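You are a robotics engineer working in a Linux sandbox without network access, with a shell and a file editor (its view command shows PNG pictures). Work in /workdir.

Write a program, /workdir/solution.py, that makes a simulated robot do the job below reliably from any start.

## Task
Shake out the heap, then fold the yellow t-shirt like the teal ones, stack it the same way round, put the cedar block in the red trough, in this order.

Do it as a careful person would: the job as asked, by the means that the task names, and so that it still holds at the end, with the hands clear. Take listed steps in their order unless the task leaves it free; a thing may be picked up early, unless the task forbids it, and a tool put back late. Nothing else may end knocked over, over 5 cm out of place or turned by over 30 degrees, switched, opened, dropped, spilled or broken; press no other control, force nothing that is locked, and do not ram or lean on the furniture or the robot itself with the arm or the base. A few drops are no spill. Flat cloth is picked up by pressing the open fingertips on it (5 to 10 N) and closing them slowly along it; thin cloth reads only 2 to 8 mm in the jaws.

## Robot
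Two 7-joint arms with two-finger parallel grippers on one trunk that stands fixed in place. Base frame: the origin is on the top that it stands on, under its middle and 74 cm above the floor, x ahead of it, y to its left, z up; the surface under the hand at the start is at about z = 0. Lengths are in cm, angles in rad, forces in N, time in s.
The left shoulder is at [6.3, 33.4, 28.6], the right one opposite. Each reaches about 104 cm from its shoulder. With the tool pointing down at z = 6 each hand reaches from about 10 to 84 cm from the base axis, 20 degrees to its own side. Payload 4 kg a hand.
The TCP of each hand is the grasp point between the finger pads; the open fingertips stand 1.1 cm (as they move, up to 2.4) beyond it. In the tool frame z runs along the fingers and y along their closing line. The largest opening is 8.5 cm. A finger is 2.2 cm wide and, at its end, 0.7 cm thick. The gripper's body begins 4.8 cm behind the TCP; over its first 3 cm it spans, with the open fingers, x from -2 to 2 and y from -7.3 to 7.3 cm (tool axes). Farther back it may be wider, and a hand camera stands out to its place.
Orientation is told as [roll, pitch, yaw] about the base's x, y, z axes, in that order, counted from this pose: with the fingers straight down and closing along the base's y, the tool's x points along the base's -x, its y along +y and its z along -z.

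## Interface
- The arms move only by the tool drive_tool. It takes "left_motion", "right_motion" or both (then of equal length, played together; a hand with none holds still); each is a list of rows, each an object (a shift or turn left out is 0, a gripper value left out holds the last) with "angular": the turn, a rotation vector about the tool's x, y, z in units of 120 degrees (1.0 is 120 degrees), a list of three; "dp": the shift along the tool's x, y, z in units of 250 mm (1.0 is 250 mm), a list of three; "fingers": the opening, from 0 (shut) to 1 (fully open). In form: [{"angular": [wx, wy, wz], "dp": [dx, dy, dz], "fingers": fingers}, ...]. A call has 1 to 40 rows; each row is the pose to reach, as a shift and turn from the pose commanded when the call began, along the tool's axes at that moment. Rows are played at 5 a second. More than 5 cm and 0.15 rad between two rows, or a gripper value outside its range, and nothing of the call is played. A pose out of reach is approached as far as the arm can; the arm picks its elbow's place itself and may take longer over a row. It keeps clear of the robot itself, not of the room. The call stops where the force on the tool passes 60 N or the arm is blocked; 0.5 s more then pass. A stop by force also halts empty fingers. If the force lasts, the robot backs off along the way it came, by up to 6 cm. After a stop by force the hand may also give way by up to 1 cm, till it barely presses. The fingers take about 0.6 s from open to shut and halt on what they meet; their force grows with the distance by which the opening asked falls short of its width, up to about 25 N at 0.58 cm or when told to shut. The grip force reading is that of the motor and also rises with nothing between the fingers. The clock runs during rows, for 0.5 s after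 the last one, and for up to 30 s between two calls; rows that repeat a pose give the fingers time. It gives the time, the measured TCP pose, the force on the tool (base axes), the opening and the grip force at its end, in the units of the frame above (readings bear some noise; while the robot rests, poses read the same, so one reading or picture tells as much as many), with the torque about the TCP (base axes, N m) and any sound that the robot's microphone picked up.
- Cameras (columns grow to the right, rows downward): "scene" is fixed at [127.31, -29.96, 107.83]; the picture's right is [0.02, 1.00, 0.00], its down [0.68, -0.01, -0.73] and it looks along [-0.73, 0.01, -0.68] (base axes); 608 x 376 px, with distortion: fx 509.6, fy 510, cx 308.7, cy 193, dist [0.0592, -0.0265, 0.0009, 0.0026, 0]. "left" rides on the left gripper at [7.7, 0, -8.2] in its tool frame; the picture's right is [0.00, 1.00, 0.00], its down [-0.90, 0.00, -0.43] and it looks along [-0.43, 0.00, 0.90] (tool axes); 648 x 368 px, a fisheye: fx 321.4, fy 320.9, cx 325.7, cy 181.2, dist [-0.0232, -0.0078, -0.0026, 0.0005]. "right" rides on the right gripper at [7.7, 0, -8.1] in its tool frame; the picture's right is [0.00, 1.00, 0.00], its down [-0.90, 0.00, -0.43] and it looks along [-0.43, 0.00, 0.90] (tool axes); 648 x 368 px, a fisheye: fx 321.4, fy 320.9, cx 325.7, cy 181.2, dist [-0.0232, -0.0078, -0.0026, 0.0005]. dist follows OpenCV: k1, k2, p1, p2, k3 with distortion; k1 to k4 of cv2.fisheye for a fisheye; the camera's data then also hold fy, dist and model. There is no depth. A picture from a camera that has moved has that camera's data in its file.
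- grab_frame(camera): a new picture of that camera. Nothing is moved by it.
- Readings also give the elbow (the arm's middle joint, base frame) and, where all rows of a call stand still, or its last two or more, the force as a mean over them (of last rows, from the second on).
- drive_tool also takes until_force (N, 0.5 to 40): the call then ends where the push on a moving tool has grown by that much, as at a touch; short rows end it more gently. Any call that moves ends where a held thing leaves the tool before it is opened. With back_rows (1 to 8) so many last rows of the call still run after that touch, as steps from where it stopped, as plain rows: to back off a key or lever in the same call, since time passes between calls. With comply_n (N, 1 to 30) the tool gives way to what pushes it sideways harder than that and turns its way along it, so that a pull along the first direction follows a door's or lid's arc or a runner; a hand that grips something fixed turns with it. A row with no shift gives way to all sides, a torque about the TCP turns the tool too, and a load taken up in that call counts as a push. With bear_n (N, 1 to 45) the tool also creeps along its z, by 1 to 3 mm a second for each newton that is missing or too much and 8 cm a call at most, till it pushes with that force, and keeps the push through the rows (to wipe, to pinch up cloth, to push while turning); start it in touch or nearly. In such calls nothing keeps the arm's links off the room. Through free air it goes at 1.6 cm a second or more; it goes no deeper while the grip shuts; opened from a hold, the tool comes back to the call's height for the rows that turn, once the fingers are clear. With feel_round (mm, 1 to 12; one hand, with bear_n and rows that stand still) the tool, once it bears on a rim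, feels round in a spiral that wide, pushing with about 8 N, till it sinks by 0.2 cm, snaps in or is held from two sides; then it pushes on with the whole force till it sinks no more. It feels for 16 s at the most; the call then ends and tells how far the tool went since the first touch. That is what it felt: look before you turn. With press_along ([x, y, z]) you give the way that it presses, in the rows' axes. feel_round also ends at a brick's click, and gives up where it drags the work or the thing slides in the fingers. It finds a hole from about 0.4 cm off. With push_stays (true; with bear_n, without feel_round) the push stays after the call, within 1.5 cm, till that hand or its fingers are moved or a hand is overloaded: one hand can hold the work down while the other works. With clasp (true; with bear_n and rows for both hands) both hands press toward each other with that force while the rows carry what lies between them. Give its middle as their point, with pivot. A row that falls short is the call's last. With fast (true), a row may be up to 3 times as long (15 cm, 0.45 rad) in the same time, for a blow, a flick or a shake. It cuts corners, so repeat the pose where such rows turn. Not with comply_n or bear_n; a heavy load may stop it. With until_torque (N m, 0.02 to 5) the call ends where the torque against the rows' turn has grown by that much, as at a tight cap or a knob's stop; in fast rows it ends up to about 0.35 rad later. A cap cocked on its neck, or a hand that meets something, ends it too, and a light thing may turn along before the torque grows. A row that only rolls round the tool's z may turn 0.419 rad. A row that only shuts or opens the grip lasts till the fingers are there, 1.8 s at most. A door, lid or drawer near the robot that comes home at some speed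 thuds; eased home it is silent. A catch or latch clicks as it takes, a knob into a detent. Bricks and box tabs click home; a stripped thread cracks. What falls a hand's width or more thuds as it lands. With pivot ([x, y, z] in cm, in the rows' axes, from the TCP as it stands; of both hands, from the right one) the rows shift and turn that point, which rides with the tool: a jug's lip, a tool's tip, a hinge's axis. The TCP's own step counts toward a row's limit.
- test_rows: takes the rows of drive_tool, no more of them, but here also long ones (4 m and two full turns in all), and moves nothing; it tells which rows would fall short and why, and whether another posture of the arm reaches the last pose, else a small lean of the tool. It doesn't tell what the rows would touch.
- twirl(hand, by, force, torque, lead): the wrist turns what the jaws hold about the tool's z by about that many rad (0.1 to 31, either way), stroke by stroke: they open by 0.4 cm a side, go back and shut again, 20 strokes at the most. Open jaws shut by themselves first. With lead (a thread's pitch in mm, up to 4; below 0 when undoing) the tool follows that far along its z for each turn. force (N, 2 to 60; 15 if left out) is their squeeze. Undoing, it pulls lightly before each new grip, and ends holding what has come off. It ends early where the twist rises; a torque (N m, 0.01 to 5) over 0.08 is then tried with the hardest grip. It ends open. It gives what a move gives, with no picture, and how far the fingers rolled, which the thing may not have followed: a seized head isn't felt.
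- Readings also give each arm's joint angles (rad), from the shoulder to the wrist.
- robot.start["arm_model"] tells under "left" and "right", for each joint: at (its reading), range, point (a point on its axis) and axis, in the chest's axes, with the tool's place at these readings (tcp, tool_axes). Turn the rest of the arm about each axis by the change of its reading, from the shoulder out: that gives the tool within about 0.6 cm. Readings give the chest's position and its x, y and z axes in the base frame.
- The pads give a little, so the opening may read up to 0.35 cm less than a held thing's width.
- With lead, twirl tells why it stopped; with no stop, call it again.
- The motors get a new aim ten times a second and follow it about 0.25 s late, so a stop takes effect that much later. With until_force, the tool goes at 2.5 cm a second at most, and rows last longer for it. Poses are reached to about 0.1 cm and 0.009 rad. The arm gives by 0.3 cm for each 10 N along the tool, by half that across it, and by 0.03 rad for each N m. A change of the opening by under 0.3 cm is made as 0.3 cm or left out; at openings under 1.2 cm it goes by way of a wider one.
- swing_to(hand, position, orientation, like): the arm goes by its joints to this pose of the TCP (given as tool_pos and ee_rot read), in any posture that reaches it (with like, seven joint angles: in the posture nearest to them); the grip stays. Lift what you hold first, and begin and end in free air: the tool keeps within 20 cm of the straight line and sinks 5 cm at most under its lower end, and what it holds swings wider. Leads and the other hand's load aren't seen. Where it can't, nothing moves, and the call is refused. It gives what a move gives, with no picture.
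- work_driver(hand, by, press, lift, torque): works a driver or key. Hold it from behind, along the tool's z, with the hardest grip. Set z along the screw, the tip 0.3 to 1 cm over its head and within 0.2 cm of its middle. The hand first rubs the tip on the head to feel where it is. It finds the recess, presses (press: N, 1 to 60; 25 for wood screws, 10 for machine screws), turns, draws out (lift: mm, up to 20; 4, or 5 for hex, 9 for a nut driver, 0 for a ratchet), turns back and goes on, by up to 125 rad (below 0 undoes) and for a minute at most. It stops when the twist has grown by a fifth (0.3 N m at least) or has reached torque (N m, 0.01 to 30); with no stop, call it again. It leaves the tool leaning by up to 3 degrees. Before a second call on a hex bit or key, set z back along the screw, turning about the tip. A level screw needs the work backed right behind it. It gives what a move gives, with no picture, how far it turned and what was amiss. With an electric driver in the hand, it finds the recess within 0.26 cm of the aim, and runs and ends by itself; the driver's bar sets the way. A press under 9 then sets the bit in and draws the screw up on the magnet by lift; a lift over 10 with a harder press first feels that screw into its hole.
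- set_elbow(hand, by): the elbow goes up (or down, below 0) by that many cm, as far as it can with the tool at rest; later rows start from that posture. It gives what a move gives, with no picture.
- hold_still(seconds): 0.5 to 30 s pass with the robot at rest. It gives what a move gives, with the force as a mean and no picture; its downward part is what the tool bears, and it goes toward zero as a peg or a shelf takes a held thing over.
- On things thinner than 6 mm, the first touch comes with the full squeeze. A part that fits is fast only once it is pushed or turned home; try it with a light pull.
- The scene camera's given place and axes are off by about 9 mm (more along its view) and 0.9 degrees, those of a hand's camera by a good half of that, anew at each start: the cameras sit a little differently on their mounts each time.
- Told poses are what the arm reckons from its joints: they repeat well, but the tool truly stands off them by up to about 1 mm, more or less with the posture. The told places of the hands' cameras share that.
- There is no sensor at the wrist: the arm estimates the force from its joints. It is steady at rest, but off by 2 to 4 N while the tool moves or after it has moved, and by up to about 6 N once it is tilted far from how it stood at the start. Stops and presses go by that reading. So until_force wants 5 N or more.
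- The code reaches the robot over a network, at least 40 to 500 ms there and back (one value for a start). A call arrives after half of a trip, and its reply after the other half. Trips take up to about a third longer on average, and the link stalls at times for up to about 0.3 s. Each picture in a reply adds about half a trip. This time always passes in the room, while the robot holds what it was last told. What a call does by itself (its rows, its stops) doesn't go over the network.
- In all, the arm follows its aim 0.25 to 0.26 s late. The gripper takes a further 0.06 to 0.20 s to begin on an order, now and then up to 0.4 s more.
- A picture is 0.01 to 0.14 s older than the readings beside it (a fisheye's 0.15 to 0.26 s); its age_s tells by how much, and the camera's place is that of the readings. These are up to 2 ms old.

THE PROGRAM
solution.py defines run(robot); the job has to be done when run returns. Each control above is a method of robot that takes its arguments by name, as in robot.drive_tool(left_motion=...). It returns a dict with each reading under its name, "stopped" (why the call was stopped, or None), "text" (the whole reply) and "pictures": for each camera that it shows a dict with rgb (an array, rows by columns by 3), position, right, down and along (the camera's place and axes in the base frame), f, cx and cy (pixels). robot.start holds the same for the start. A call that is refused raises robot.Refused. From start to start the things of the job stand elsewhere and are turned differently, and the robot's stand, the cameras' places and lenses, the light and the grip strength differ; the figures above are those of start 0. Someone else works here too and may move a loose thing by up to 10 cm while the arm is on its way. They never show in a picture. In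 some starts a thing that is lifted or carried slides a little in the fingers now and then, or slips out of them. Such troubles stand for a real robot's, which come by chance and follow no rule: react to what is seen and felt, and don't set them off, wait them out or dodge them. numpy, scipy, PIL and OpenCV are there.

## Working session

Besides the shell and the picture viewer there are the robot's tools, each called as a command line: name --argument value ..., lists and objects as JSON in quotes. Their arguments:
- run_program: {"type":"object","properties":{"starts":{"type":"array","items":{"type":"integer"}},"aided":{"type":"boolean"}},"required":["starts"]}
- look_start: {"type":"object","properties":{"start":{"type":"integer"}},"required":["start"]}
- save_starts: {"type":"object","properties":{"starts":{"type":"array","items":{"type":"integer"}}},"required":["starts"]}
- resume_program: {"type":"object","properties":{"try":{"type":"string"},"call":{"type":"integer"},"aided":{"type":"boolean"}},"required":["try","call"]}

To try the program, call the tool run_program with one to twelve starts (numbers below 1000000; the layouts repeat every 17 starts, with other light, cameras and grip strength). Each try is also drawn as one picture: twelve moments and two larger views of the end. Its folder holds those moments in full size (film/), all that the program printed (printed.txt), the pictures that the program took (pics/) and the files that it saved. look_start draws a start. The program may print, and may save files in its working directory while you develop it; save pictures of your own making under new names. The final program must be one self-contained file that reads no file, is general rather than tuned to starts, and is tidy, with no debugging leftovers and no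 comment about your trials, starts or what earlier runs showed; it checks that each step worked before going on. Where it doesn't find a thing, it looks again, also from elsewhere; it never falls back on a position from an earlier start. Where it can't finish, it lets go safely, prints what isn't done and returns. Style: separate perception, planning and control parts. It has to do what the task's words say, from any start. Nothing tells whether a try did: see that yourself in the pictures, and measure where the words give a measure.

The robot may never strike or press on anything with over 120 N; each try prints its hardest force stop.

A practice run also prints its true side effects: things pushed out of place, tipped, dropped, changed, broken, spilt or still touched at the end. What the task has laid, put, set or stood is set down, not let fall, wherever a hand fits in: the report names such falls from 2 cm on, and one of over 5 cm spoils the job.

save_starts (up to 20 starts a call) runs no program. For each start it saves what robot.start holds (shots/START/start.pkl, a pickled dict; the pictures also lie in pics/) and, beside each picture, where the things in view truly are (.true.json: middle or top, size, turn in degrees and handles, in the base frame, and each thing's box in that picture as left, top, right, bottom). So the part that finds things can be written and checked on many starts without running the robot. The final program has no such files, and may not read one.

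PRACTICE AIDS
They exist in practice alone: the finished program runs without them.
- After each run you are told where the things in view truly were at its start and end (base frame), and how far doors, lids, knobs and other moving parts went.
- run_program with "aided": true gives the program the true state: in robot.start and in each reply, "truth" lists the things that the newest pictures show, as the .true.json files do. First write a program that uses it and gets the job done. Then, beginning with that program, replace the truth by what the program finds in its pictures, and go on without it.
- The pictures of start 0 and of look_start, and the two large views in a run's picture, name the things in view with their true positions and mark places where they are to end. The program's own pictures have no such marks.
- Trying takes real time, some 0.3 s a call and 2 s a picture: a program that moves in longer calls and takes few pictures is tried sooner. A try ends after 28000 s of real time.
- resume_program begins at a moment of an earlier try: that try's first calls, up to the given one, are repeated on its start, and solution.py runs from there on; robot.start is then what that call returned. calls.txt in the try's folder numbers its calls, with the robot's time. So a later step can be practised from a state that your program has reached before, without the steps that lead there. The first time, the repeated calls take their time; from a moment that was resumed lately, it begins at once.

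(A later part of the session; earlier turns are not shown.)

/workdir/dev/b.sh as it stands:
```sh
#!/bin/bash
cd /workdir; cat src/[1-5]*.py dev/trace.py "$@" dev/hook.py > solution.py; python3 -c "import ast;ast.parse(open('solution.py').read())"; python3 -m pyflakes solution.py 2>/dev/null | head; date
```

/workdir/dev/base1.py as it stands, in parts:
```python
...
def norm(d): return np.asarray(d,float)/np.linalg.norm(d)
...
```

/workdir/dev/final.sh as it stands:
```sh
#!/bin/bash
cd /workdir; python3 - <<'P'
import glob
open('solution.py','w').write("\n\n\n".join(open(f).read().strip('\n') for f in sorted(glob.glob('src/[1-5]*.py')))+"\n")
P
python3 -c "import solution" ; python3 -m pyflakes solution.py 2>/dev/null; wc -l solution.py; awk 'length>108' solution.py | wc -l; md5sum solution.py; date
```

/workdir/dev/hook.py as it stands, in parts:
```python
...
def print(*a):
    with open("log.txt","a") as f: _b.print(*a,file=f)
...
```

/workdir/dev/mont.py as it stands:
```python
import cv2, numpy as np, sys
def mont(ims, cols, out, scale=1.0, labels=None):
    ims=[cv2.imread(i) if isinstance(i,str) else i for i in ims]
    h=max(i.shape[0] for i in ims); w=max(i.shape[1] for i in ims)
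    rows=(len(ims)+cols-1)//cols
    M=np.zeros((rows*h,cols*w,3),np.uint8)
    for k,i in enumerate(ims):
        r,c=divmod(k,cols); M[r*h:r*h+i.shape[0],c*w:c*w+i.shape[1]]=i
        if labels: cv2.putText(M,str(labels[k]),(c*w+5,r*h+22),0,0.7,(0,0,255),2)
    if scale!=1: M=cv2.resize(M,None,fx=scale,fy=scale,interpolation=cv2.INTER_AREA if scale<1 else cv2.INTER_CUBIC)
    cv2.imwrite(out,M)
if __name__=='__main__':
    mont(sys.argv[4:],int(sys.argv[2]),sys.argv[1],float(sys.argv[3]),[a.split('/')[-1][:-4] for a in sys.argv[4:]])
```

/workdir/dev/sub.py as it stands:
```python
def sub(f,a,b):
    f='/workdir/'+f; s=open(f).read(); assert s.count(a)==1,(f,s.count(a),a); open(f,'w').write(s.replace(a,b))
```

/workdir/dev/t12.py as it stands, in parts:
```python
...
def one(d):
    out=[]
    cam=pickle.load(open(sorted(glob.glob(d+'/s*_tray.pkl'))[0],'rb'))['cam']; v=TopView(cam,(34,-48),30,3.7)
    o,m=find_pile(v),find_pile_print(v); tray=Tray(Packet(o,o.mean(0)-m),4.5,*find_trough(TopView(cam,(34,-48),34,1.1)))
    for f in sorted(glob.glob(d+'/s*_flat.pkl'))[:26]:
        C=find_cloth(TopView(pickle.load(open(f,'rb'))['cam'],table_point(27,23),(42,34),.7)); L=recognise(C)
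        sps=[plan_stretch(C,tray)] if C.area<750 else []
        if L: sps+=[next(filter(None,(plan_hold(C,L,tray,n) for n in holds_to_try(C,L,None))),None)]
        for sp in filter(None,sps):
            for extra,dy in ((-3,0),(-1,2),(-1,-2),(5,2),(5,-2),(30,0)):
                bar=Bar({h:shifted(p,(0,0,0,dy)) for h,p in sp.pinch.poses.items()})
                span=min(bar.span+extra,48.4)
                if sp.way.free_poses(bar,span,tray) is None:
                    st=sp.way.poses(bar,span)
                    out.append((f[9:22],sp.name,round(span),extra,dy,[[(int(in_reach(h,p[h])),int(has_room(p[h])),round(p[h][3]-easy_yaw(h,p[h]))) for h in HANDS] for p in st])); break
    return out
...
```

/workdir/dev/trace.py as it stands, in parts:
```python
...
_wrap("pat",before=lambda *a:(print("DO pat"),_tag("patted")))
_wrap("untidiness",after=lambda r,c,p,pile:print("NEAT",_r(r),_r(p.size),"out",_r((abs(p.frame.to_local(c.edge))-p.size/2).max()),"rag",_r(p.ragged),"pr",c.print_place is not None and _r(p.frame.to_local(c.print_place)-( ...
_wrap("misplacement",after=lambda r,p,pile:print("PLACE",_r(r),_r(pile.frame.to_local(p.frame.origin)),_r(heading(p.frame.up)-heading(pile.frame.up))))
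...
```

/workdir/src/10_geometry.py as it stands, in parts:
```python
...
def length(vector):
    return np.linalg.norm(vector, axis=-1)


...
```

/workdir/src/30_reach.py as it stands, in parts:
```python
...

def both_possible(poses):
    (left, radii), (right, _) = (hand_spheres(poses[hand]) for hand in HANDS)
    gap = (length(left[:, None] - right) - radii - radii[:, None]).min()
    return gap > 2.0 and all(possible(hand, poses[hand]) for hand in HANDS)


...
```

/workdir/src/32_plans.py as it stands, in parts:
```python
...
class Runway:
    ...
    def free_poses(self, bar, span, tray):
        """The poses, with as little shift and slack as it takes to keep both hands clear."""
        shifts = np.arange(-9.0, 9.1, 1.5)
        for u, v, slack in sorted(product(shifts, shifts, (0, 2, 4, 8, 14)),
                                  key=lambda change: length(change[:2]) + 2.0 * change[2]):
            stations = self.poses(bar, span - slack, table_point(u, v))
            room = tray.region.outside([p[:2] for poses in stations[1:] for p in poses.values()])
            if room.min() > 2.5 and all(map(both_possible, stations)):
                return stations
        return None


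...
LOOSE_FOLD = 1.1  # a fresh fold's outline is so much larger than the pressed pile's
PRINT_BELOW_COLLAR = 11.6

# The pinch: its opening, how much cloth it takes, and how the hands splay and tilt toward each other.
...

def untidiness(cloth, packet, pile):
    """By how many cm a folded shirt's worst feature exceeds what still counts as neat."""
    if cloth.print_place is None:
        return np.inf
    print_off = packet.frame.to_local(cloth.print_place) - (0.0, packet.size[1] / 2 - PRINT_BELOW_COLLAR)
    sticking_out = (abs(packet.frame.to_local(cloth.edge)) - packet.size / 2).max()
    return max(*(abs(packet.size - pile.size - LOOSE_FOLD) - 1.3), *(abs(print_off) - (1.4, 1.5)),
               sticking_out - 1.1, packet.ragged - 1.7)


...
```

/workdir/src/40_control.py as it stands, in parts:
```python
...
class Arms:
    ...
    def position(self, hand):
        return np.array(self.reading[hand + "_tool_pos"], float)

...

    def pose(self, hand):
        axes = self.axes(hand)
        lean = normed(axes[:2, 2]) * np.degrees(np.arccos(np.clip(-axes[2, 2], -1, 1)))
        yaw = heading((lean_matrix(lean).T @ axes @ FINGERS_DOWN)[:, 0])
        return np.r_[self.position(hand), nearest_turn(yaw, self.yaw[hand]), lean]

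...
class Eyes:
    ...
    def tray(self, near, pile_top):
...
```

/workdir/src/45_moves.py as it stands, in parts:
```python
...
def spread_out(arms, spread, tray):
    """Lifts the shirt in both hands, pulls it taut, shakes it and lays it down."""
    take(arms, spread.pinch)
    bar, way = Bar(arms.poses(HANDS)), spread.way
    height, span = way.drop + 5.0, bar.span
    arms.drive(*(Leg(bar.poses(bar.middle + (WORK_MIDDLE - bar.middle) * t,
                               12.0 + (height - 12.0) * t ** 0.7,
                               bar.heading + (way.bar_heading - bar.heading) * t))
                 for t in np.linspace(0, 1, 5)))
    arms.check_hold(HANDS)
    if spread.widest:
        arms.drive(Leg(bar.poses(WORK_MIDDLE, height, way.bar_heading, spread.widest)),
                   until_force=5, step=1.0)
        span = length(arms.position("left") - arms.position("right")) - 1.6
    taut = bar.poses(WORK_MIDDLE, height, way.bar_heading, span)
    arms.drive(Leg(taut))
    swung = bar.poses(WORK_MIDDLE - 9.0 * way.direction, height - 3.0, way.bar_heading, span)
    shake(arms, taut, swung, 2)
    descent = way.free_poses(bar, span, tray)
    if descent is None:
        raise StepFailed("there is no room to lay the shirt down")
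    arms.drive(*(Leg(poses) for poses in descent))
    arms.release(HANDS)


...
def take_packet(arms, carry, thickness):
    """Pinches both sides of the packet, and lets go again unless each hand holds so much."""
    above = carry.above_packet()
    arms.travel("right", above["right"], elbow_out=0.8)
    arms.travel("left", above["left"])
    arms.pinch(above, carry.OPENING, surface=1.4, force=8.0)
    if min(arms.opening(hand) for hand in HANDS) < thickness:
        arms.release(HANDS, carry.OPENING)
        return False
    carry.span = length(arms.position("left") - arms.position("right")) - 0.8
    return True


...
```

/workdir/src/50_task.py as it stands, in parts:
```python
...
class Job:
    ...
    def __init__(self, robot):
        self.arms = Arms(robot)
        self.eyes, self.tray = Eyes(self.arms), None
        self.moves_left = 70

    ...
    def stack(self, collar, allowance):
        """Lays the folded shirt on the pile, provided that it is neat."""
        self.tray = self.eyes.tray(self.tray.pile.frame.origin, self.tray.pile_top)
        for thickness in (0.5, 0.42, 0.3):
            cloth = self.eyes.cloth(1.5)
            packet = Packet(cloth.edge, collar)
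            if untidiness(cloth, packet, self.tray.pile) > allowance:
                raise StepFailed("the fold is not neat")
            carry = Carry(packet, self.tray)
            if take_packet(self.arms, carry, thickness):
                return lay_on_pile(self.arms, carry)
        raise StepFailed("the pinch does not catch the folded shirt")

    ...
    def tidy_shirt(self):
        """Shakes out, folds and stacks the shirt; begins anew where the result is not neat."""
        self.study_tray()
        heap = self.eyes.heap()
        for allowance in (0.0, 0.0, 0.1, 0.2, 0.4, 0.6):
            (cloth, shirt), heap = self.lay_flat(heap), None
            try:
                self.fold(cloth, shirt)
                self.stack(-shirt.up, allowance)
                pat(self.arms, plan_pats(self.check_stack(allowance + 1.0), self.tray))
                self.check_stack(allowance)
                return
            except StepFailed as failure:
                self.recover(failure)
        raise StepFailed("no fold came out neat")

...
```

```bash
cd /workdir; sed -i 's/; L=recognise(C)$/\n        if not C: continue\n        L=recognise(C)/' dev/t12.py; python3 dev/t12.py runs/023_start{113,117,118,121} | head -20;  WIN=30,22,34,30 FIT=1 python3 dev/o.py 4 0.6 $(ls runs/023_start113/s*_flat.pkl | sed -n 3,4p) $(ls runs/023_start121/s*_flat.pkl | sed -n 4,5p)
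```

```text
('start113/s013','hem',10,-3,0,[[(1,1,129),(1,1,-83)],[(1,1,112),(1,1,-38)],[(1,1,111),(1,1,-33)]])
('start113/s023','hem',22,-3,0,[[(1,1,-17),(1,1,-43)],[(1,1,-29),(1,1,8)],[(1,1,-29),(1,1,13)]])
('start117/s020','shoulders',15,-3,0,[[(1,1,-136),(1,1,-25)],[(1,1,-125),(1,1,-65)],[(1,1,-122),(1,1,-74)]])
('start117/s021','otherside',12,-3,0,[[(1,1,-39),(1,1,-53)],[(1,1,-79),(1,1,-69)],[(1,1,-86),(1,1,-69)]])
('start117/s029','shoulders',15,-3,0,[[(1,1,50),(1,1,79)],[(1,1,60),(1,1,39)],[(1,1,64),(1,1,30)]])
('start117/s042','otherside',10,-3,0,[[(1,1,-81),(1,1,-77)],[(1,1,-121),(1,1,-92)],[(1,1,-127),(1,1,-93)]])
('start118/s015','shoulders',18,-3,0,[[(1,1,75),(1,1,72)],[(1,1,84),(1,1,30)],[(1,1,88),(1,1,21)]])
('start118/s022','shoulders',19,-3,0,[[(1,1,73),(1,1,70)],[(1,1,82),(1,1,29)],[(1,1,85),(1,1,19)]])
('start121/s015','otherside',14,-3,0,[[(1,1,-9),(1,1,-45)],[(1,1,-50),(1,1,-62)],[(1,1,-57),(1,1,-63)]])
('start121/s019','hem',17,-3,0,[[(1,1,-33),(1,1,-154)],[(1,1,-48),(1,1,-106)],[(1,1,-49),(1,1,-101)]])
('start121/s036','shoulders',18,-3,0,[[(1,1,48),(1,1,59)],[(1,1,57),(1,1,18)],[(1,1,60),(1,1,8)]])
('start121/s038','shoulders',18,-3,0,[[(1,1,70),(1,1,73)],[(1,1,80),(1,1,31)],[(1,1,83),(1,1,22)]])
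('start121/s047','oneside',24,-3,0,[[(1,1,79),(1,1,103)],[(1,1,33),(1,1,82)],[(1,0,26),(1,1,80)]])
```

View /workdir/dev/m0.png

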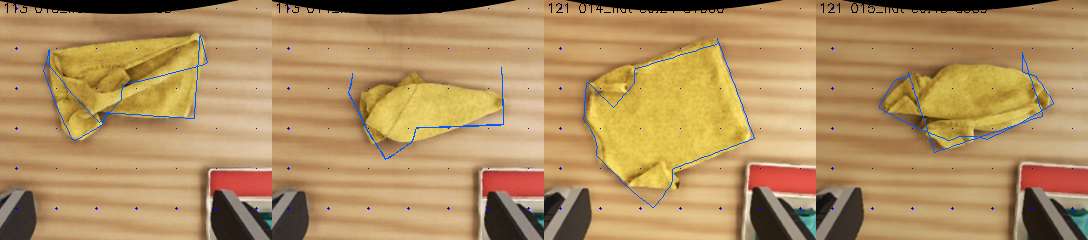

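```bash
cd /workdir; python3 - <<'E'
import re,glob,numpy as np
R=[]
for f in glob.glob('runs/0[12][019]_*/log.txt'):
    L=open(f).read().split('\n')
    for a,b in zip(L,L[1:]):
        if 'changed by as much' in b and ' l[' in b and ' r[' in b:
            P=lambda s:[np.array(eval(x)) for x in re.findall(r' [lrf](\[[^\]]*\])',s)]
            p,q=P(a),P(b)
            if len(p)<4: continue
            d=q[0]-q[2]; s=np.linalg.norm(d); R.append((np.linalg.norm(p[0]-p[2]),s,((q[3]-q[1])-(p[3]-p[1]))@d/s/2))
R=np.array(R); print(len(R),np.round(np.percentile(R[:,2],[0,5,25,50,95]),1)); print(np.round(R[R[:,1]<22],1).tolist())
E
python3 - <<'E'
import sys; sys.path.insert(0,'/workdir/dev')
from sub import sub
sub('src/30_reach.py','def both_possible(poses):','def both_possible(poses, least_gap=2.0):')
sub('src/30_reach.py','return gap > 2.0 and','return gap > least_gap and')
sub('src/32_plans.py','all(map(both_possible, stations))','all(both_possible(poses, 0.0) for poses in stations)')
sub('src/45_moves.py','span = length(arms.position("left") - arms.position("right")) - 1.6','span = max(span, arms.span() - 1.6)')
sub('src/45_moves.py','carry.span = length(arms.position("left") - arms.position("right")) - 0.8','carry.span = arms.span() - 0.8')
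sub('src/40_control.py','''    def pose(self, hand):
''','''    def span(self):
        return length(self.position("left") - self.position("right"))

    def pose(self, hand):
''')
sub('src/32_plans.py','''PRINT_BELOW_COLLAR = 11.6
''','''PAT_SPREAD = (0.6, 0.0)  # patting makes it so much wider and longer
PRINT_BELOW_COLLAR = 11.6
''')
sub('src/32_plans.py','def untidiness(cloth, packet, pile):','def untidiness(cloth, packet, pile, growth=0.0):')
sub('src/32_plans.py','''    return max(*(abs(packet.size - pile.size - LOOSE_FOLD) - 1.3), *(abs(print_off) - (1.4, 1.5)),
               sticking_out - 1.1, packet.ragged - 1.7)''','''    size_off = abs(packet.size + growth - pile.size - LOOSE_FOLD).max()
    return max(size_off - 1.3, *(abs(print_off) - (1.4, 1.5)), sticking_out - 1.1, packet.ragged - 1.7)''')
sub('src/50_task.py','untidiness(cloth, packet, self.tray.pile) > allowance:','untidiness(cloth, packet, self.tray.pile, PAT_SPREAD) > allowance:')
sub('src/50_task.py','self.stack(-shirt.up, allowance)','self.stack(-shirt.up, allowance + 0.2)')
sub('src/50_task.py','self.moves_left = 70','self.moves_left = 110')
sub('src/50_task.py','(0.0, 0.0, 0.1, 0.2, 0.4, 0.6)','(0.0, 0.0, 0.0, 0.1, 0.2, 0.4, 0.6)')
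sub('dev/trace.py','lambda r,c,p,pile:print("NEAT"','lambda r,c,p,pile,*a:print("NEAT"')
E
grep -n -B9 -A1 "held thing left" runs/020_start33/log.txt | cut -c1-200 | head -14; grep -c "held thing left" runs/0[12][019]_*/log.txt | grep -v ":0"; grep -c "not in the fingers" runs/0[12][019]_*/log.txt | grep -v ":0"
```

```text
135 [0.3 1.3 2.2 2.9 4.2]
[[16.2, 18.7, 2.1], [16.0, 18.2, 2.4], [17.4, 21.0, 2.3]]
166-DO fold
167-#134 swing t430 w1475 r[18.4,3.8,18.0] f[-0.3,0.3,0.9] o8.53 g0 q[1.4,0.1,-2.6]
168-#135 swing t436 w1482 l[26.2,13.5,18.0] f[0.7,0.8,2.5] o2.48 g0 q[0.2,-0.5,-1.4]
169-#136 drive t438 w1486 l[26.2,13.5,3.0] f[-0.2,0.6,1.1] o3.0 g0 q[0.5,-0.2,-1.7] r[18.3,3.7,2.9] f[-0.1,0.6,1.4] o3.04 g0 q[1.3,0.1,-2.6]
170-#137 drive t440 w1499 l[27.1,12.4,2.8] f[-1.2,2.2,6.5] o0.0 g16 q[0.5,-0.2,-1.7] r[19.7,3.4,2.7] f[-3.5,0.9,8.0] o0.13 g42 q[1.3,0.1,-2.6]
171-#138 drive t442 w1507 l[27.2,12.4,7.8] f[-2.5,2.0,-0.5] o0.0 g16 q[0.4,-0.4,-1.6]
172-#139 drive t443 w1515 l[26.7,12.9,3.1] f[0.3,2.3,2.1] o3.0 g0 q[0.5,-0.2,-1.7]
173-#140 drive t446 w1534 l[27.6,11.7,2.9] f[-1.9,4.6,7.3] o0.27 g32 q[0.5,-0.2,-1.7]
174-took [0.27, 0.13]
175:#141 drive t448 w1544 l[29.6,10.9,9.5] f[-1.1,-0.9,2.1] o0.27 g32 q[0.4,-0.4,-1.5] r[22.2,1.7,10.0] f[-0.6,0.6,0.0] o0.0 g34 q[1.2,0.1,-2.5] !! stopped in row 4 (right hand): the held thing left t
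176:A step failed: stopped in row 4 (right hand): the held thing left the tool; the commanded pose is now the measured one
177-#142 drive t451 w1560 r[22.0,1.5,20.0] f[0.3,0.7,0.0] o3.99 g0 q[1.2,0.1,-2.5]
runs/019_start14/log.txt:1
runs/019_start16/log.txt:1
runs/020_start33/log.txt:2
runs/019_start14/log.txt:1
```

```bash
cd /workdir; python3 - <<'E'
import re,glob,numpy as np,collections
S=collections.defaultdict(list)
for f in sorted(glob.glob('runs/0[12][019]_*/log.txt')):
    L=[l for l in open(f).read().split('\n') if l.startswith(('DO','took','A step','SEE','NEAT'))]; k=0; cur=''
    for i,l in enumerate(L):
        if l.startswith('SEE'): k=0; cur='hang'
        if l.startswith('DO fold'): k+=1; cur='cross' if k==3 else 'side'
        elif l.startswith('DO') and 'hang' not in l: cur='spread'
        if l.startswith('took'):
            v=eval(l[5:]); S[cur+f[5:8]*(cur=='cross')]+=v
            nx=' '.join(L[i+1:i+2+(cur=='hang')])
            if 'A step' in nx or min(v)<.17: print(f[5:16],cur,v,nx[:70])
for k,v in S.items(): print(k,len(v),np.round(np.percentile(v,[0,2,10,50,90]),2))
E
```

```text
019_start1/ side [0.14, 0.22] DO fold
019_start1/ side [0.14, 0.29] DO fold
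019_start1/ cross [0.11, 0.22] NEAT -0.4 [18.0, 20.2] out 0.7 rag 0.9 pr [-0.2, 0.5] z 3.8
019_start10 cross [0.2, 0.16] NEAT -0.3 [17.9, 18.6] out 0.2 rag 0.7 pr [0.2, 0.1] z 4.9
019_start11 spread [0.24, 0.15] SEE 1082 0.24 
019_start11 cross [0.09, 0.2] NEAT 1.7 [18.6, 18.8] out 0.3 rag 1.1 pr [-0.3, -3.2] z 5.8
019_start11 spread [0.24, 0.15] SEE 1030 0.35 up
019_start11 side [0.15, 0.24] DO fold
019_start11 cross [0.15, 0.32] NEAT -0.3 [17.9, 21.4] out 0.4 rag 1.0 pr [-0.5, 0.2] z 3.2
019_start13 side [0.11, 0.2] DO fold
019_start14 spread [0.31, 0.43] A step failed: the cloth is not in the fingers
019_start16 cross [0.12, 0.24] NEAT inf [18.4, 18.3] out 0.8 rag 1.0 pr False z 6.5
019_start16 cross [0.16, 0.12] NEAT -0.6 [18.6, 19.8] out 0.5 rag 0.7 pr [-0.5, -0.1] z 3.8
019_start16 spread [0.24, 0.16] SEE 1175 0.02 up
019_start16 cross [0.16, 0.2] NEAT -0.4 [18.3, 20.4] out 0.4 rag 1.3 pr [-0.6, 0.3] z 4.9
019_start2/ cross [0.24, 0.12] NEAT 0.4 [19.8, 19.4] out 0.4 rag 1.1 pr [-0.4, -0.6] z 4.1
019_start3/ side [0.12, 0.21] DO fold
019_start3/ cross [0.12, 0.21] NEAT -0.7 [18.4, 19.1] out 0.3 rag 0.6 pr [-0.1, -0.0] z 4.4
019_start6/ spread [0.16, 0.44] SEE 897 0.12 
019_start6/ side [0.16, 0.23] DO fold
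019_start6/ side [0.32, 0.12] A step failed: a side fold is crooked
019_start7/ side [0.16, 0.24] DO fold
019_start7/ cross [0.12, 0.2] NEAT -0.5 [18.7, 19.8] out 0.3 rag 0.6 pr [-0.0, -0.1] z 3.3
019_start7/ hang [0.16] DO hang SEE 455 None 
019_start8/ side [0.15, 0.24] A step failed: a side fold is crooked
019_start8/ side [0.15, 0.24] DO fold
019_start8/ cross [0.21, 0.15] NEAT -0.6 [18.6, 19.4] out 0.5 rag 0.8 pr [-0.3, -0.1] z 4.4
020_start17 spread [0.44, 0.24] A step failed: stopped in row 9 (left hand): the arm was blocked; the 
020_start19 side [0.16, 0.28] DO fold
020_start19 cross [0.16, 0.16] NEAT 0.1 [19.5, 19.9] out 0.5 rag 0.8 pr [-0.1, 0.4] z 4.2
020_start20 cross [0.13, 0.28] NEAT -0.6 [18.1, 18.9] out 0.4 rag 0.7 pr [0.8, -0.2] z 4.5
020_start22 side [0.12, 0.2] DO fold
020_start24 side [0.16, 0.23] DO fold
020_start24 cross [0.16, 0.2] NEAT -0.4 [18.7, 18.9] out 0.4 rag 1.1 pr [-0.4, -0.0] z 5.2
020_start31 side [0.37, 0.21] A step failed: a side fold is crooked
020_start33 cross [0.27, 0.13] A step failed: stopped in row 4 (right hand): the held thing left the 
021_start10 cross [0.32, 0.12] NEAT -0.3 [17.4, 19.7] out 0.6 rag 1.4 pr [-0.1, 0.2] z None
021_start10 side [0.16, 0.32] DO fold
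021_start10 cross [0.15, 0.2] NEAT 0.6 [17.4, 18.4] out 0.3 rag 1.2 pr [0.2, -2.1] z None
021_start10 cross [0.15, 0.24] NEAT -0.7 [17.6, 19.8] out 0.4 rag 1.0 pr [0.4, -0.1] z None
021_start10 spread [0.75, 0.16] SEE 776 0.4 
021_start10 cross [0.16, 0.44] NEAT 0.1 [18.6, 20.2] out 0.9 rag 1.8 pr [0.8, 0.3] z None
021_start10 side [0.2, 0.16] DO fold
021_start10 cross [0.28, 0.16] NEAT -0.0 [16.6, 19.9] out 0.2 rag 0.8 pr [-0.3, -0.4] z None
021_start10 cross [0.15, 0.28] NEAT -0.4 [17.3, 19.9] out 0.3 rag 0.9 pr [-1.0, -0.3] z None
021_start11 side [0.16, 0.23] DO fold
hang 173 [0.16 0.2  0.24 0.36 0.62]
spread 452 [0.15 0.2  0.23 0.28 0.45]
side 216 [0.11 0.14 0.2  0.23 0.29]
cross019 42 [0.09 0.11 0.12 0.2  0.28]
cross020 20 [0.13 0.13 0.16 0.2  0.27]
cross021 28 [0.12 0.14 0.15 0.24 0.32]
```

```bash
cd /workdir; dev/final.sh; cp solution.py dev/final_v2.py
```

```text
1463 solution.py
0
73604d72313294f40807970c4137a793  solution.py
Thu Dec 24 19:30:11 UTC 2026
```

run_program --starts '[124,125,126,127,128,129,130,131,132,133,134,135]' --aided false

```text
start 124: the program ran to its end; ended at 584 s after 185 calls; force stops 0; side effects: none; picture: runs/024_start124/film.png
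truly, at the start (base frame, cm): yellow t-shirt middle [9.9, -18.3, 3.0], its own corners (two of the hem, then the upper outer ends) [[12.6, -13.1, 0.2], [17.9, -17.0, 0.2], [15.9, -23.7, 0.2], [6.3, -18.2, 0.1]], the middle of its top edge [13.7, -21.8, 3.8], 21% lying open; cedar block middle [48.4, -62.6, 1.2], turned 120.0 degrees; red trough top [45.6, -39.9, 0.4], turned -47.0 degrees; folded teal t-shirt middle [33.8, -51.2, 3.4], turned -46.0 degrees; folded teal t-shirt middle [33.9, -50.5, 1.4], turned -49.0 degrees; drawer tray middle [36.7, -48.0, 0.9], turned -47.0 degrees; orange napkin middle [69.7, -45.9, 1.8], its own corners [[69.0, -43.9, 0.1], [78.8, -40.4, 0.1], [62.8, -51.3, 4.0], [59.1, -54.5, 0.1]], 22% lying open
truly, at the end (base frame, cm): yellow t-shirt middle [33.2, -51.8, 5.6], its own corners (two of the hem, then the upper outer ends) [[37.2, -44.4, 5.2], [41.1, -49.8, 5.2], [36.5, -54.8, 5.4], [33.5, -53.1, 6.1]], the middle of its top edge [40.4, -44.6, 4.6], 28% lying open; cedar block middle [45.7, -40.0, 1.6], turned -138.0 degrees; red trough top [45.6, -39.9, 0.4], turned -47.0 degrees; folded teal t-shirt middle [33.8, -51.2, 3.4], turned -46.0 degrees; drawer tray middle [36.7, -48.0, 0.9], turned -47.0 degrees; folded teal t-shirt middle [33.9, -50.5, 1.4], turned -49.0 degrees; orange napkin middle [69.7, -45.9, 1.8], its own corners [[69.0, -43.9, 0.1], [78.8, -40.4, 0.1], [62.8, -51.3, 4.0], [59.1, -54.5, 0.1]], 22% lying open

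start 125: the program ran to its end; ended at 818 s after 283 calls; force stops 0; side effects: none; picture: runs/024_start125/film.png
truly, at the start (base frame, cm): yellow t-shirt middle [11.1, -18.0, 3.5], its own corners (two of the hem, then the upper outer ends) [[15.8, -10.2, 1.5], [9.0, -15.2, 0.2], [1.0, -17.8, 0.1], [20.2, -21.5, 0.4]], the middle of its top edge [7.9, -26.9, 0.4], 22% lying open; cedar block middle [52.7, -61.9, 1.2], turned 128.0 degrees; red trough top [45.0, -35.8, 0.4], turned -41.0 degrees; folded teal t-shirt middle [34.5, -48.4, 3.4], turned -40.0 degrees; folded teal t-shirt middle [34.4, -47.5, 1.4], turned -42.0 degrees; drawer tray middle [37.1, -44.9, 0.9], turned -41.0 degrees; orange napkin middle [69.7, -45.9, 1.8], its own corners [[69.0, -43.9, 0.1], [78.8, -40.4, 0.1], [62.8, -51.3, 4.0], [59.1, -54.5, 0.1]], 22% lying open
truly, at the end (base frame, cm): yellow t-shirt middle [34.2, -49.2, 5.7], its own corners (two of the hem, then the upper outer ends) [[36.1, -42.4, 4.8], [39.7, -48.8, 5.2], [39.2, -51.9, 5.8], [35.3, -49.0, 6.3]], the middle of its top edge [41.2, -41.1, 4.6], 28% lying open; cedar block middle [45.1, -35.7, 1.6], turned 139.0 degrees; red trough top [45.0, -35.8, 0.4], turned -41.0 degrees; folded teal t-shirt middle [34.5, -48.4, 3.4], turned -40.0 degrees; drawer tray middle [37.1, -44.9, 0.9], turned -41.0 degrees; folded teal t-shirt middle [34.4, -47.5, 1.4], turned -42.0 degrees; orange napkin middle [69.7, -45.9, 1.8], its own corners [[69.0, -43.9, 0.1], [78.8, -40.4, 0.1], [62.8, -51.4, 4.0], [59.1, -54.5, 0.1]], 22% lying open
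A step failed: the shirt does not lie neatly on the pile

start 126: the program ran to its end; ended at 1321 s after 458 calls; force stops 0; side effects: none; picture: runs/024_start126/film.png
truly, at the start (base frame, cm): yellow t-shirt middle [11.1, -18.0, 3.5], its own corners (two of the hem, then the upper outer ends) [[15.8, -10.2, 1.5], [9.0, -15.2, 0.2], [1.0, -17.8, 0.1], [20.2, -21.5, 0.4]], the middle of its top edge [7.9, -26.9, 0.4], 22% lying open; cedar block middle [56.2, -59.7, 1.2], turned 103.0 degrees; red trough top [45.3, -37.7, 0.4], turned -47.0 degrees; folded teal t-shirt middle [33.5, -49.0, 3.4], turned -46.0 degrees; folded teal t-shirt middle [33.5, -48.3, 1.4], turned -49.0 degrees; drawer tray middle [36.4, -45.8, 0.9], turned -47.0 degrees; orange napkin middle [69.7, -45.9, 1.8], its own corners [[69.0, -43.9, 0.1], [78.8, -40.4, 0.1], [62.8, -51.3, 4.0], [59.1, -54.5, 0.1]], 22% lying open
truly, at the end (base frame, cm): yellow t-shirt middle [33.4, -50.0, 5.7], its own corners (two of the hem, then the upper outer ends) [[36.7, -42.4, 5.2], [40.4, -46.7, 5.7], [32.7, -53.9, 5.2], [30.8, -49.1, 5.0]], the middle of its top edge [41.6, -43.1, 4.5], 29% lying open; cedar block middle [45.1, -37.8, 1.6], turned 133.0 degrees; red trough top [45.3, -37.7, 0.4], turned -47.0 degrees; folded teal t-shirt middle [33.5, -49.0, 3.4], turned -46.0 degrees; drawer tray middle [36.4, -45.8, 0.9], turned -47.0 degrees; folded teal t-shirt middle [33.5, -48.3, 1.4], turned -49.0 degrees; orange napkin middle [69.7, -45.9, 1.8], its own corners [[69.0, -43.9, 0.1], [78.8, -40.4, 0.1], [62.8, -51.3, 4.0], [59.1, -54.5, 0.1]], 22% lying open
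A step failed: the fold is not neat
A step failed: the shirt does not lie neatly on the pile

start 127: the program ran to its end; ended at 939 s after 322 calls; force stops 0; side effects: none; picture: runs/024_start127/film.png
truly, at the start (base frame, cm): yellow t-shirt middle [11.1, -18.0, 3.5], its own corners (two of the hem, then the upper outer ends) [[15.8, -10.2, 1.5], [9.0, -15.2, 0.2], [1.0, -17.8, 0.1], [20.2, -21.5, 0.4]], the middle of its top edge [7.9, -26.9, 0.4], 22% lying open; cedar block middle [48.7, -59.4, 1.2], turned 110.0 degrees; red trough top [45.5, -36.9, 0.4], turned -42.0 degrees; folded teal t-shirt middle [34.8, -49.3, 3.4], turned -41.0 degrees; folded teal t-shirt middle [34.7, -48.5, 1.4], turned -43.0 degrees; drawer tray middle [37.4, -45.9, 0.9], turned -42.0 degrees; orange napkin middle [69.7, -45.9, 1.8], its own corners [[69.0, -43.9, 0.1], [78.8, -40.4, 0.1], [62.8, -51.3, 4.0], [59.1, -54.5, 0.1]], 22% lying open
truly, at the end (base frame, cm): yellow t-shirt middle [33.6, -50.0, 5.6], its own corners (two of the hem, then the upper outer ends) [[36.1, -42.8, 5.2], [43.0, -50.8, 5.3], [35.5, -49.7, 4.9], [32.2, -51.9, 5.7]], the middle of its top edge [41.2, -42.4, 4.6], 31% lying open; cedar block middle [45.4, -37.1, 1.6], turned -132.0 degrees; red trough top [45.5, -36.9, 0.4], turned -42.0 degrees; folded teal t-shirt middle [34.8, -49.3, 3.4], turned -41.0 degrees; drawer tray middle [37.4, -45.9, 0.9], turned -42.0 degrees; folded teal t-shirt middle [34.7, -48.5, 1.4], turned -43.0 degrees; orange napkin middle [69.7, -45.9, 1.8], its own corners [[69.0, -43.9, 0.1], [78.8, -40.4, 0.1], [62.8, -51.3, 4.0], [59.1, -54.5, 0.1]], 22% lying open
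A step failed: the shirt does not lie neatly on the pile

start 128: the program ran to its end; ended at 1552 s after 546 calls; force stops 0; side effects: none; picture: runs/024_start128/film.png
truly, at the start (base frame, cm): yellow t-shirt middle [9.9, -18.3, 3.0], its own corners (two of the hem, then the upper outer ends) [[12.6, -13.1, 0.2], [17.9, -17.0, 0.2], [15.9, -23.7, 0.2], [6.3, -18.2, 0.1]], the middle of its top edge [13.7, -21.8, 3.8], 21% lying open; cedar block middle [51.1, -63.8, 1.2], turned 111.0 degrees; red trough top [47.0, -36.4, 0.4], turned -44.0 degrees; folded teal t-shirt middle [35.9, -48.5, 3.4], turned -43.0 degrees; folded teal t-shirt middle [36.0, -47.7, 1.4], turned -45.0 degrees; drawer tray middle [38.6, -45.2, 0.9], turned -44.0 degrees; orange napkin middle [69.7, -45.9, 1.8], its own corners [[69.0, -43.9, 0.1], [78.8, -40.4, 0.1], [62.8, -51.3, 4.0], [59.1, -54.5, 0.1]], 22% lying open
truly, at the end (base frame, cm): yellow t-shirt middle [35.4, -49.4, 5.6], its own corners (two of the hem, then the upper outer ends) [[39.5, -42.6, 5.0], [42.6, -47.1, 5.4], [38.9, -53.5, 5.4], [37.2, -48.8, 6.0]], the middle of its top edge [42.5, -41.4, 4.6], 28% lying open; cedar block middle [47.1, -36.4, 1.6], turned 136.0 degrees; red trough top [47.0, -36.4, 0.4], turned -44.0 degrees; folded teal t-shirt middle [35.9, -48.5, 3.4], turned -43.0 degrees; drawer tray middle [38.6, -45.2, 0.9], turned -44.0 degrees; folded teal t-shirt middle [36.0, -47.7, 1.4], turned -45.0 degrees; orange napkin middle [69.7, -45.9, 1.8], its own corners [[69.0, -43.9, 0.1], [78.8, -40.4, 0.1], [62.8, -51.3, 4.0], [59.1, -54.5, 0.1]], 22% lying open
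A step failed: the shirt does not lie neatly on the pile
A step failed: the fold is not neat

start 129: the program ran to its end; ended at 1870 s after 672 calls; force stops 0; side effects: none; picture: runs/024_start129/film.png
truly, at the start (base frame, cm): yellow t-shirt middle [11.1, -18.0, 3.5], its own corners (two of the hem, then the upper outer ends) [[15.8, -10.2, 1.5], [9.0, -15.2, 0.2], [1.0, -17.8, 0.1], [20.2, -21.5, 0.4]], the middle of its top edge [7.9, -26.9, 0.4], 22% lying open; cedar block middle [53.1, -55.7, 1.2], turned 109.0 degrees; red trough top [44.4, -38.7, 0.4], turned -49.0 degrees; folded teal t-shirt middle [32.3, -49.8, 3.4], turned -47.0 degrees; folded teal t-shirt middle [32.4, -49.1, 1.4], turned -50.0 degrees; drawer tray middle [35.3, -46.7, 0.9], turned -49.0 degrees
truly, at the end (base frame, cm): yellow t-shirt middle [31.8, -50.4, 5.6], its own corners (two of the hem, then the upper outer ends) [[34.1, -42.7, 5.4], [41.6, -52.5, 5.0], [32.6, -49.8, 4.9], [35.1, -50.3, 5.7]], the middle of its top edge [39.2, -43.7, 4.6], 27% lying open; cedar block middle [44.3, -38.6, 1.6], turned 132.0 degrees; red trough top [44.4, -38.7, 0.4], turned -49.0 degrees; folded teal t-shirt middle [32.3, -49.8, 3.4], turned -47.0 degrees; drawer tray middle [35.3, -46.7, 0.9], turned -49.0 degrees; folded teal t-shirt middle [32.4, -49.1, 1.4], turned -50.0 degrees; orange napkin middle [69.7, -45.9, 1.8], its own corners [[69.0, -43.9, 0.1], [78.8, -40.4, 0.1], [62.8, -51.3, 4.0], [59.1, -54.5, 0.1]], 22% lying open
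A step failed: the fold is not neat
A step failed: the block is not in the fingers

start 130: the program ran to its end; ended at 577 s after 201 calls; force stops 0; side effects: none; picture: runs/024_start130/film.png
truly, at the start (base frame, cm): yellow t-shirt middle [11.1, -18.0, 3.5], its own corners (two of the hem, then the upper outer ends) [[15.8, -10.2, 1.5], [9.0, -15.2, 0.2], [1.0, -17.8, 0.1], [20.2, -21.5, 0.4]], the middle of its top edge [7.9, -26.9, 0.4], 22% lying open; cedar block middle [55.2, -58.7, 1.2], turned 122.0 degrees; red trough top [46.6, -37.5, 0.4], turned -45.0 degrees; folded teal t-shirt middle [35.2, -49.3, 3.4], turned -44.0 degrees; folded teal t-shirt middle [35.2, -48.5, 1.4], turned -47.0 degrees; drawer tray middle [37.9, -46.0, 0.9], turned -45.0 degrees; creased napkin middle [81.8, 16.8, 14.0], its own corners [[101.6, 16.4, 14.0], [83.7, 35.4, 14.0], [64.0, 17.6, 14.2], [81.8, -1.3, 14.0]], 100% lying open; ironing board middle [74.3, 24.7, -30.1], turned 135.0 degrees; orange napkin middle [69.7, -45.9, 1.8], its own corners [[69.0, -43.9, 0.1], [78.8, -40.4, 0.1], [62.8, -51.3, 4.0], [59.1, -54.5, 0.1]], 22% lying open
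truly, at the end (base frame, cm): yellow t-shirt middle [34.8, -50.5, 5.7], its own corners (two of the hem, then the upper outer ends) [[39.4, -43.5, 5.2], [42.5, -46.7, 5.5], [34.3, -57.9, 6.3], [35.5, -50.4, 5.1]], the middle of its top edge [42.6, -43.4, 4.6], 26% lying open; cedar block middle [46.8, -37.6, 1.6], turned -136.0 degrees; red trough top [46.6, -37.5, 0.4], turned -45.0 degrees; folded teal t-shirt middle [35.2, -49.3, 3.4], turned -44.0 degrees; drawer tray middle [37.9, -46.0, 0.9], turned -45.0 degrees; folded teal t-shirt middle [35.2, -48.5, 1.4], turned -47.0 degrees; orange napkin middle [69.7, -45.9, 1.8], its own corners [[69.0, -43.9, 0.1], [78.8, -40.4, 0.1], [62.8, -51.3, 4.0], [59.1, -54.5, 0.1]], 22% lying open
A step failed: the block has been moved

start 131: the program ran to its end; ended at 477 s after 169 calls; force stops 0; side effects: none; picture: runs/024_start131/film.png
truly, at the start (base frame, cm): yellow t-shirt middle [11.1, -18.0, 3.5], its own corners (two of the hem, then the upper outer ends) [[15.8, -10.2, 1.5], [9.0, -15.2, 0.2], [1.0, -17.8, 0.1], [20.2, -21.5, 0.4]], the middle of its top edge [7.9, -26.9, 0.4], 22% lying open; cedar block middle [51.8, -61.4, 1.2], turned 117.0 degrees; red trough top [45.1, -40.0, 0.4], turned -44.0 degrees; folded teal t-shirt middle [34.0, -52.1, 3.4], turned -43.0 degrees; folded teal t-shirt middle [34.1, -51.3, 1.4], turned -45.0 degrees; drawer tray middle [36.7, -48.7, 0.9], turned -44.0 degrees
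truly, at the end (base frame, cm): yellow t-shirt middle [33.8, -53.3, 5.6], its own corners (two of the hem, then the upper outer ends) [[37.1, -46.6, 5.3], [39.7, -50.0, 5.1], [37.1, -57.5, 6.1], [37.8, -54.3, 6.3]], the middle of its top edge [40.9, -45.7, 4.6], 27% lying open; cedar block middle [45.2, -40.0, 1.6], turned 135.0 degrees; red trough top [45.1, -40.0, 0.4], turned -44.0 degrees; folded teal t-shirt middle [34.0, -52.1, 3.4], turned -43.0 degrees; drawer tray middle [36.7, -48.7, 0.9], turned -44.0 degrees; folded teal t-shirt middle [34.1, -51.2, 1.4], turned -45.0 degrees; orange napkin middle [69.7, -45.9, 1.8], its own corners [[69.0, -43.9, 0.1], [78.8, -40.4, 0.1], [62.8, -51.3, 4.0], [59.1, -54.5, 0.1]], 22% lying open
A step failed: stopped in row 5 (right hand): the held thing left the tool; the commanded pose is now the measured one

start 132: the program ran to its end; ended at 1023 s after 360 calls; force stops 0; side effects: none; picture: runs/024_start132/film.png
truly, at the start (base frame, cm): yellow t-shirt middle [11.1, -18.0, 3.5], its own corners (two of the hem, then the upper outer ends) [[15.8, -10.2, 1.5], [9.0, -15.2, 0.2], [1.0, -17.8, 0.1], [20.2, -21.5, 0.4]], the middle of its top edge [7.9, -26.9, 0.4], 22% lying open; cedar block middle [56.6, -59.7, 1.2], turned 158.0 degrees; red trough top [45.8, -37.5, 0.4], turned -46.0 degrees; folded teal t-shirt middle [34.4, -49.2, 3.4], turned -44.0 degrees; folded teal t-shirt middle [34.4, -48.4, 1.4], turned -47.0 degrees; drawer tray middle [37.2, -46.0, 0.9], turned -46.0 degrees
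truly, at the end (base frame, cm): yellow t-shirt middle [34.4, -49.9, 5.8], its own corners (two of the hem, then the upper outer ends) [[36.9, -43.0, 5.0], [40.4, -49.3, 5.2], [38.0, -54.9, 6.4], [36.6, -50.6, 5.0]], the middle of its top edge [42.2, -42.5, 4.3], 30% lying open; cedar block middle [45.8, -37.5, 1.6], turned -45.0 degrees; red trough top [45.8, -37.5, 0.4], turned -46.0 degrees; folded teal t-shirt middle [34.4, -49.2, 3.4], turned -44.0 degrees; drawer tray middle [37.2, -46.0, 0.9], turned -46.0 degrees; folded teal t-shirt middle [34.4, -48.4, 1.4], turned -47.0 degrees; orange napkin middle [69.7, -45.9, 1.8], its own corners [[69.0, -43.9, 0.1], [78.8, -40.4, 0.1], [62.8, -51.3, 4.0], [59.1, -54.5, 0.1]], 22% lying open
A step failed: the fold is not neat
A step failed: a side fold is crooked

start 133: the program ran to its end; ended at 948 s after 325 calls; force stops 0; side effects: none; picture: runs/024_start133/film.png
truly, at the start (base frame, cm): yellow t-shirt middle [11.1, -18.0, 3.5], its own corners (two of the hem, then the upper outer ends) [[15.8, -10.2, 1.5], [9.0, -15.2, 0.2], [1.0, -17.8, 0.1], [20.2, -21.5, 0.4]], the middle of its top edge [7.9, -26.9, 0.4], 22% lying open; cedar block middle [48.8, -63.1, 1.2], turned 107.0 degrees; red trough top [43.0, -32.6, 0.4], turned -32.0 degrees; folded teal t-shirt middle [34.6, -46.7, 3.4], turned -31.0 degrees; folded teal t-shirt middle [34.2, -45.7, 1.4], turned -34.0 degrees; drawer tray middle [36.6, -42.9, 0.9], turned -32.0 degrees; orange napkin middle [69.7, -45.9, 1.8], its own corners [[69.0, -43.9, 0.1], [78.8, -40.4, 0.1], [62.8, -51.3, 4.0], [59.1, -54.5, 0.1]], 22% lying open
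truly, at the end (base frame, cm): yellow t-shirt middle [33.7, -47.4, 5.7], its own corners (two of the hem, then the upper outer ends) [[36.2, -38.5, 5.2], [40.9, -43.4, 5.3], [31.9, -47.5, 5.0], [26.2, -47.4, 5.4]], the middle of its top edge [38.9, -38.3, 4.6], 27% lying open; cedar block middle [43.1, -32.5, 1.6], turned 147.0 degrees; red trough top [43.0, -32.6, 0.4], turned -32.0 degrees; folded teal t-shirt middle [34.6, -46.7, 3.4], turned -31.0 degrees; folded teal t-shirt middle [34.2, -45.7, 1.4], turned -34.0 degrees; drawer tray middle [36.6, -42.9, 0.9], turned -32.0 degrees; orange napkin middle [69.7, -45.9, 1.8], its own corners [[69.0, -43.9, 0.1], [78.8, -40.4, 0.1], [62.8, -51.3, 4.0], [59.1, -54.5, 0.1]], 22% lying open
A step failed: stopped in row 4 (left hand): the held thing left the tool; the commanded pose is now the measured one

start 134: the program ran to its end; ended at 1210 s after 391 calls; force stops 0; side effects: none; picture: runs/024_start134/film.png
truly, at the start (base frame, cm): yellow t-shirt middle [11.1, -18.0, 3.5], its own corners (two of the hem, then the upper outer ends) [[15.8, -10.2, 1.5], [9.0, -15.2, 0.2], [1.0, -17.8, 0.1], [20.2, -21.5, 0.4]], the middle of its top edge [7.9, -26.9, 0.4], 22% lying open; cedar block middle [48.5, -63.0, 1.2], turned 169.0 degrees; red trough top [44.3, -37.3, 0.4], turned -48.0 degrees; folded teal t-shirt middle [32.3, -48.4, 3.4], turned -47.0 degrees; folded teal t-shirt middle [32.3, -47.7, 1.4], turned -50.0 degrees; drawer tray middle [35.2, -45.3, 0.9], turned -48.0 degrees
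truly, at the end (base frame, cm): yellow t-shirt middle [32.2, -49.1, 5.8], its own corners (two of the hem, then the upper outer ends) [[34.8, -43.8, 5.2], [37.0, -47.1, 5.3], [34.4, -47.7, 5.5], [37.0, -48.1, 6.7]], the middle of its top edge [40.7, -42.7, 4.6], 28% lying open; cedar block middle [44.1, -37.5, 1.6], turned -48.0 degrees; red trough top [44.3, -37.3, 0.4], turned -48.0 degrees; folded teal t-shirt middle [32.3, -48.4, 3.4], turned -47.0 degrees; drawer tray middle [35.2, -45.3, 0.9], turned -48.0 degrees; folded teal t-shirt middle [32.3, -47.7, 1.4], turned -50.0 degrees; orange napkin middle [69.7, -45.9, 1.8], its own corners [[69.0, -43.9, 0.1], [78.8, -40.4, 0.1], [62.8, -51.3, 4.0], [59.1, -54.5, 0.1]], 22% lying open
A step failed: stopped in row 4 (left hand): the held thing left the tool; the commanded pose is now the measured one

start 135: the program ran to its end; ended at 683 s after 231 calls; force stops 0; side effects: none; picture: runs/024_start135/film.png
truly, at the start (base frame, cm): yellow t-shirt middle [9.9, -18.3, 3.0], its own corners (two of the hem, then the upper outer ends) [[12.6, -13.1, 0.2], [17.9, -17.0, 0.2], [15.9, -23.7, 0.2], [6.3, -18.2, 0.1]], the middle of its top edge [13.7, -21.8, 3.8], 21% lying open; cedar block middle [55.8, -59.3, 1.2], turned 170.0 degrees; red trough top [42.7, -38.4, 0.4], turned -44.0 degrees; folded teal t-shirt middle [31.5, -50.5, 3.4], turned -43.0 degrees; drawer tray middle [34.2, -47.1, 0.9], turned -44.0 degrees; folded teal t-shirt middle [31.6, -49.7, 1.4], turned -45.0 degrees; orange napkin middle [69.7, -45.9, 1.8], its own corners [[69.0, -43.9, 0.1], [78.8, -40.4, 0.1], [62.8, -51.3, 4.0], [59.1, -54.5, 0.1]], 22% lying open
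truly, at the end (base frame, cm): yellow t-shirt middle [31.1, -50.8, 5.7], its own corners (two of the hem, then the upper outer ends) [[34.7, -42.6, 5.3], [37.4, -47.9, 5.7], [33.9, -59.3, 5.4], [26.7, -48.8, 6.2]], the middle of its top edge [38.2, -43.2, 4.5], 28% lying open; cedar block middle [42.7, -38.4, 1.6], turned -44.0 degrees; red trough top [42.7, -38.4, 0.4], turned -44.0 degrees; folded teal t-shirt middle [31.5, -50.5, 3.4], turned -43.0 degrees; drawer tray middle [34.3, -47.1, 0.9], turned -44.0 degrees; folded teal t-shirt middle [31.6, -49.7, 1.4], turned -45.0 degrees; orange napkin middle [69.7, -45.9, 1.8], its own corners [[69.0, -43.9, 0.1], [78.8, -40.4, 0.1], [62.8, -51.3, 4.0], [59.1, -54.5, 0.1]], 22% lying open
A step failed: the block has been moved
```

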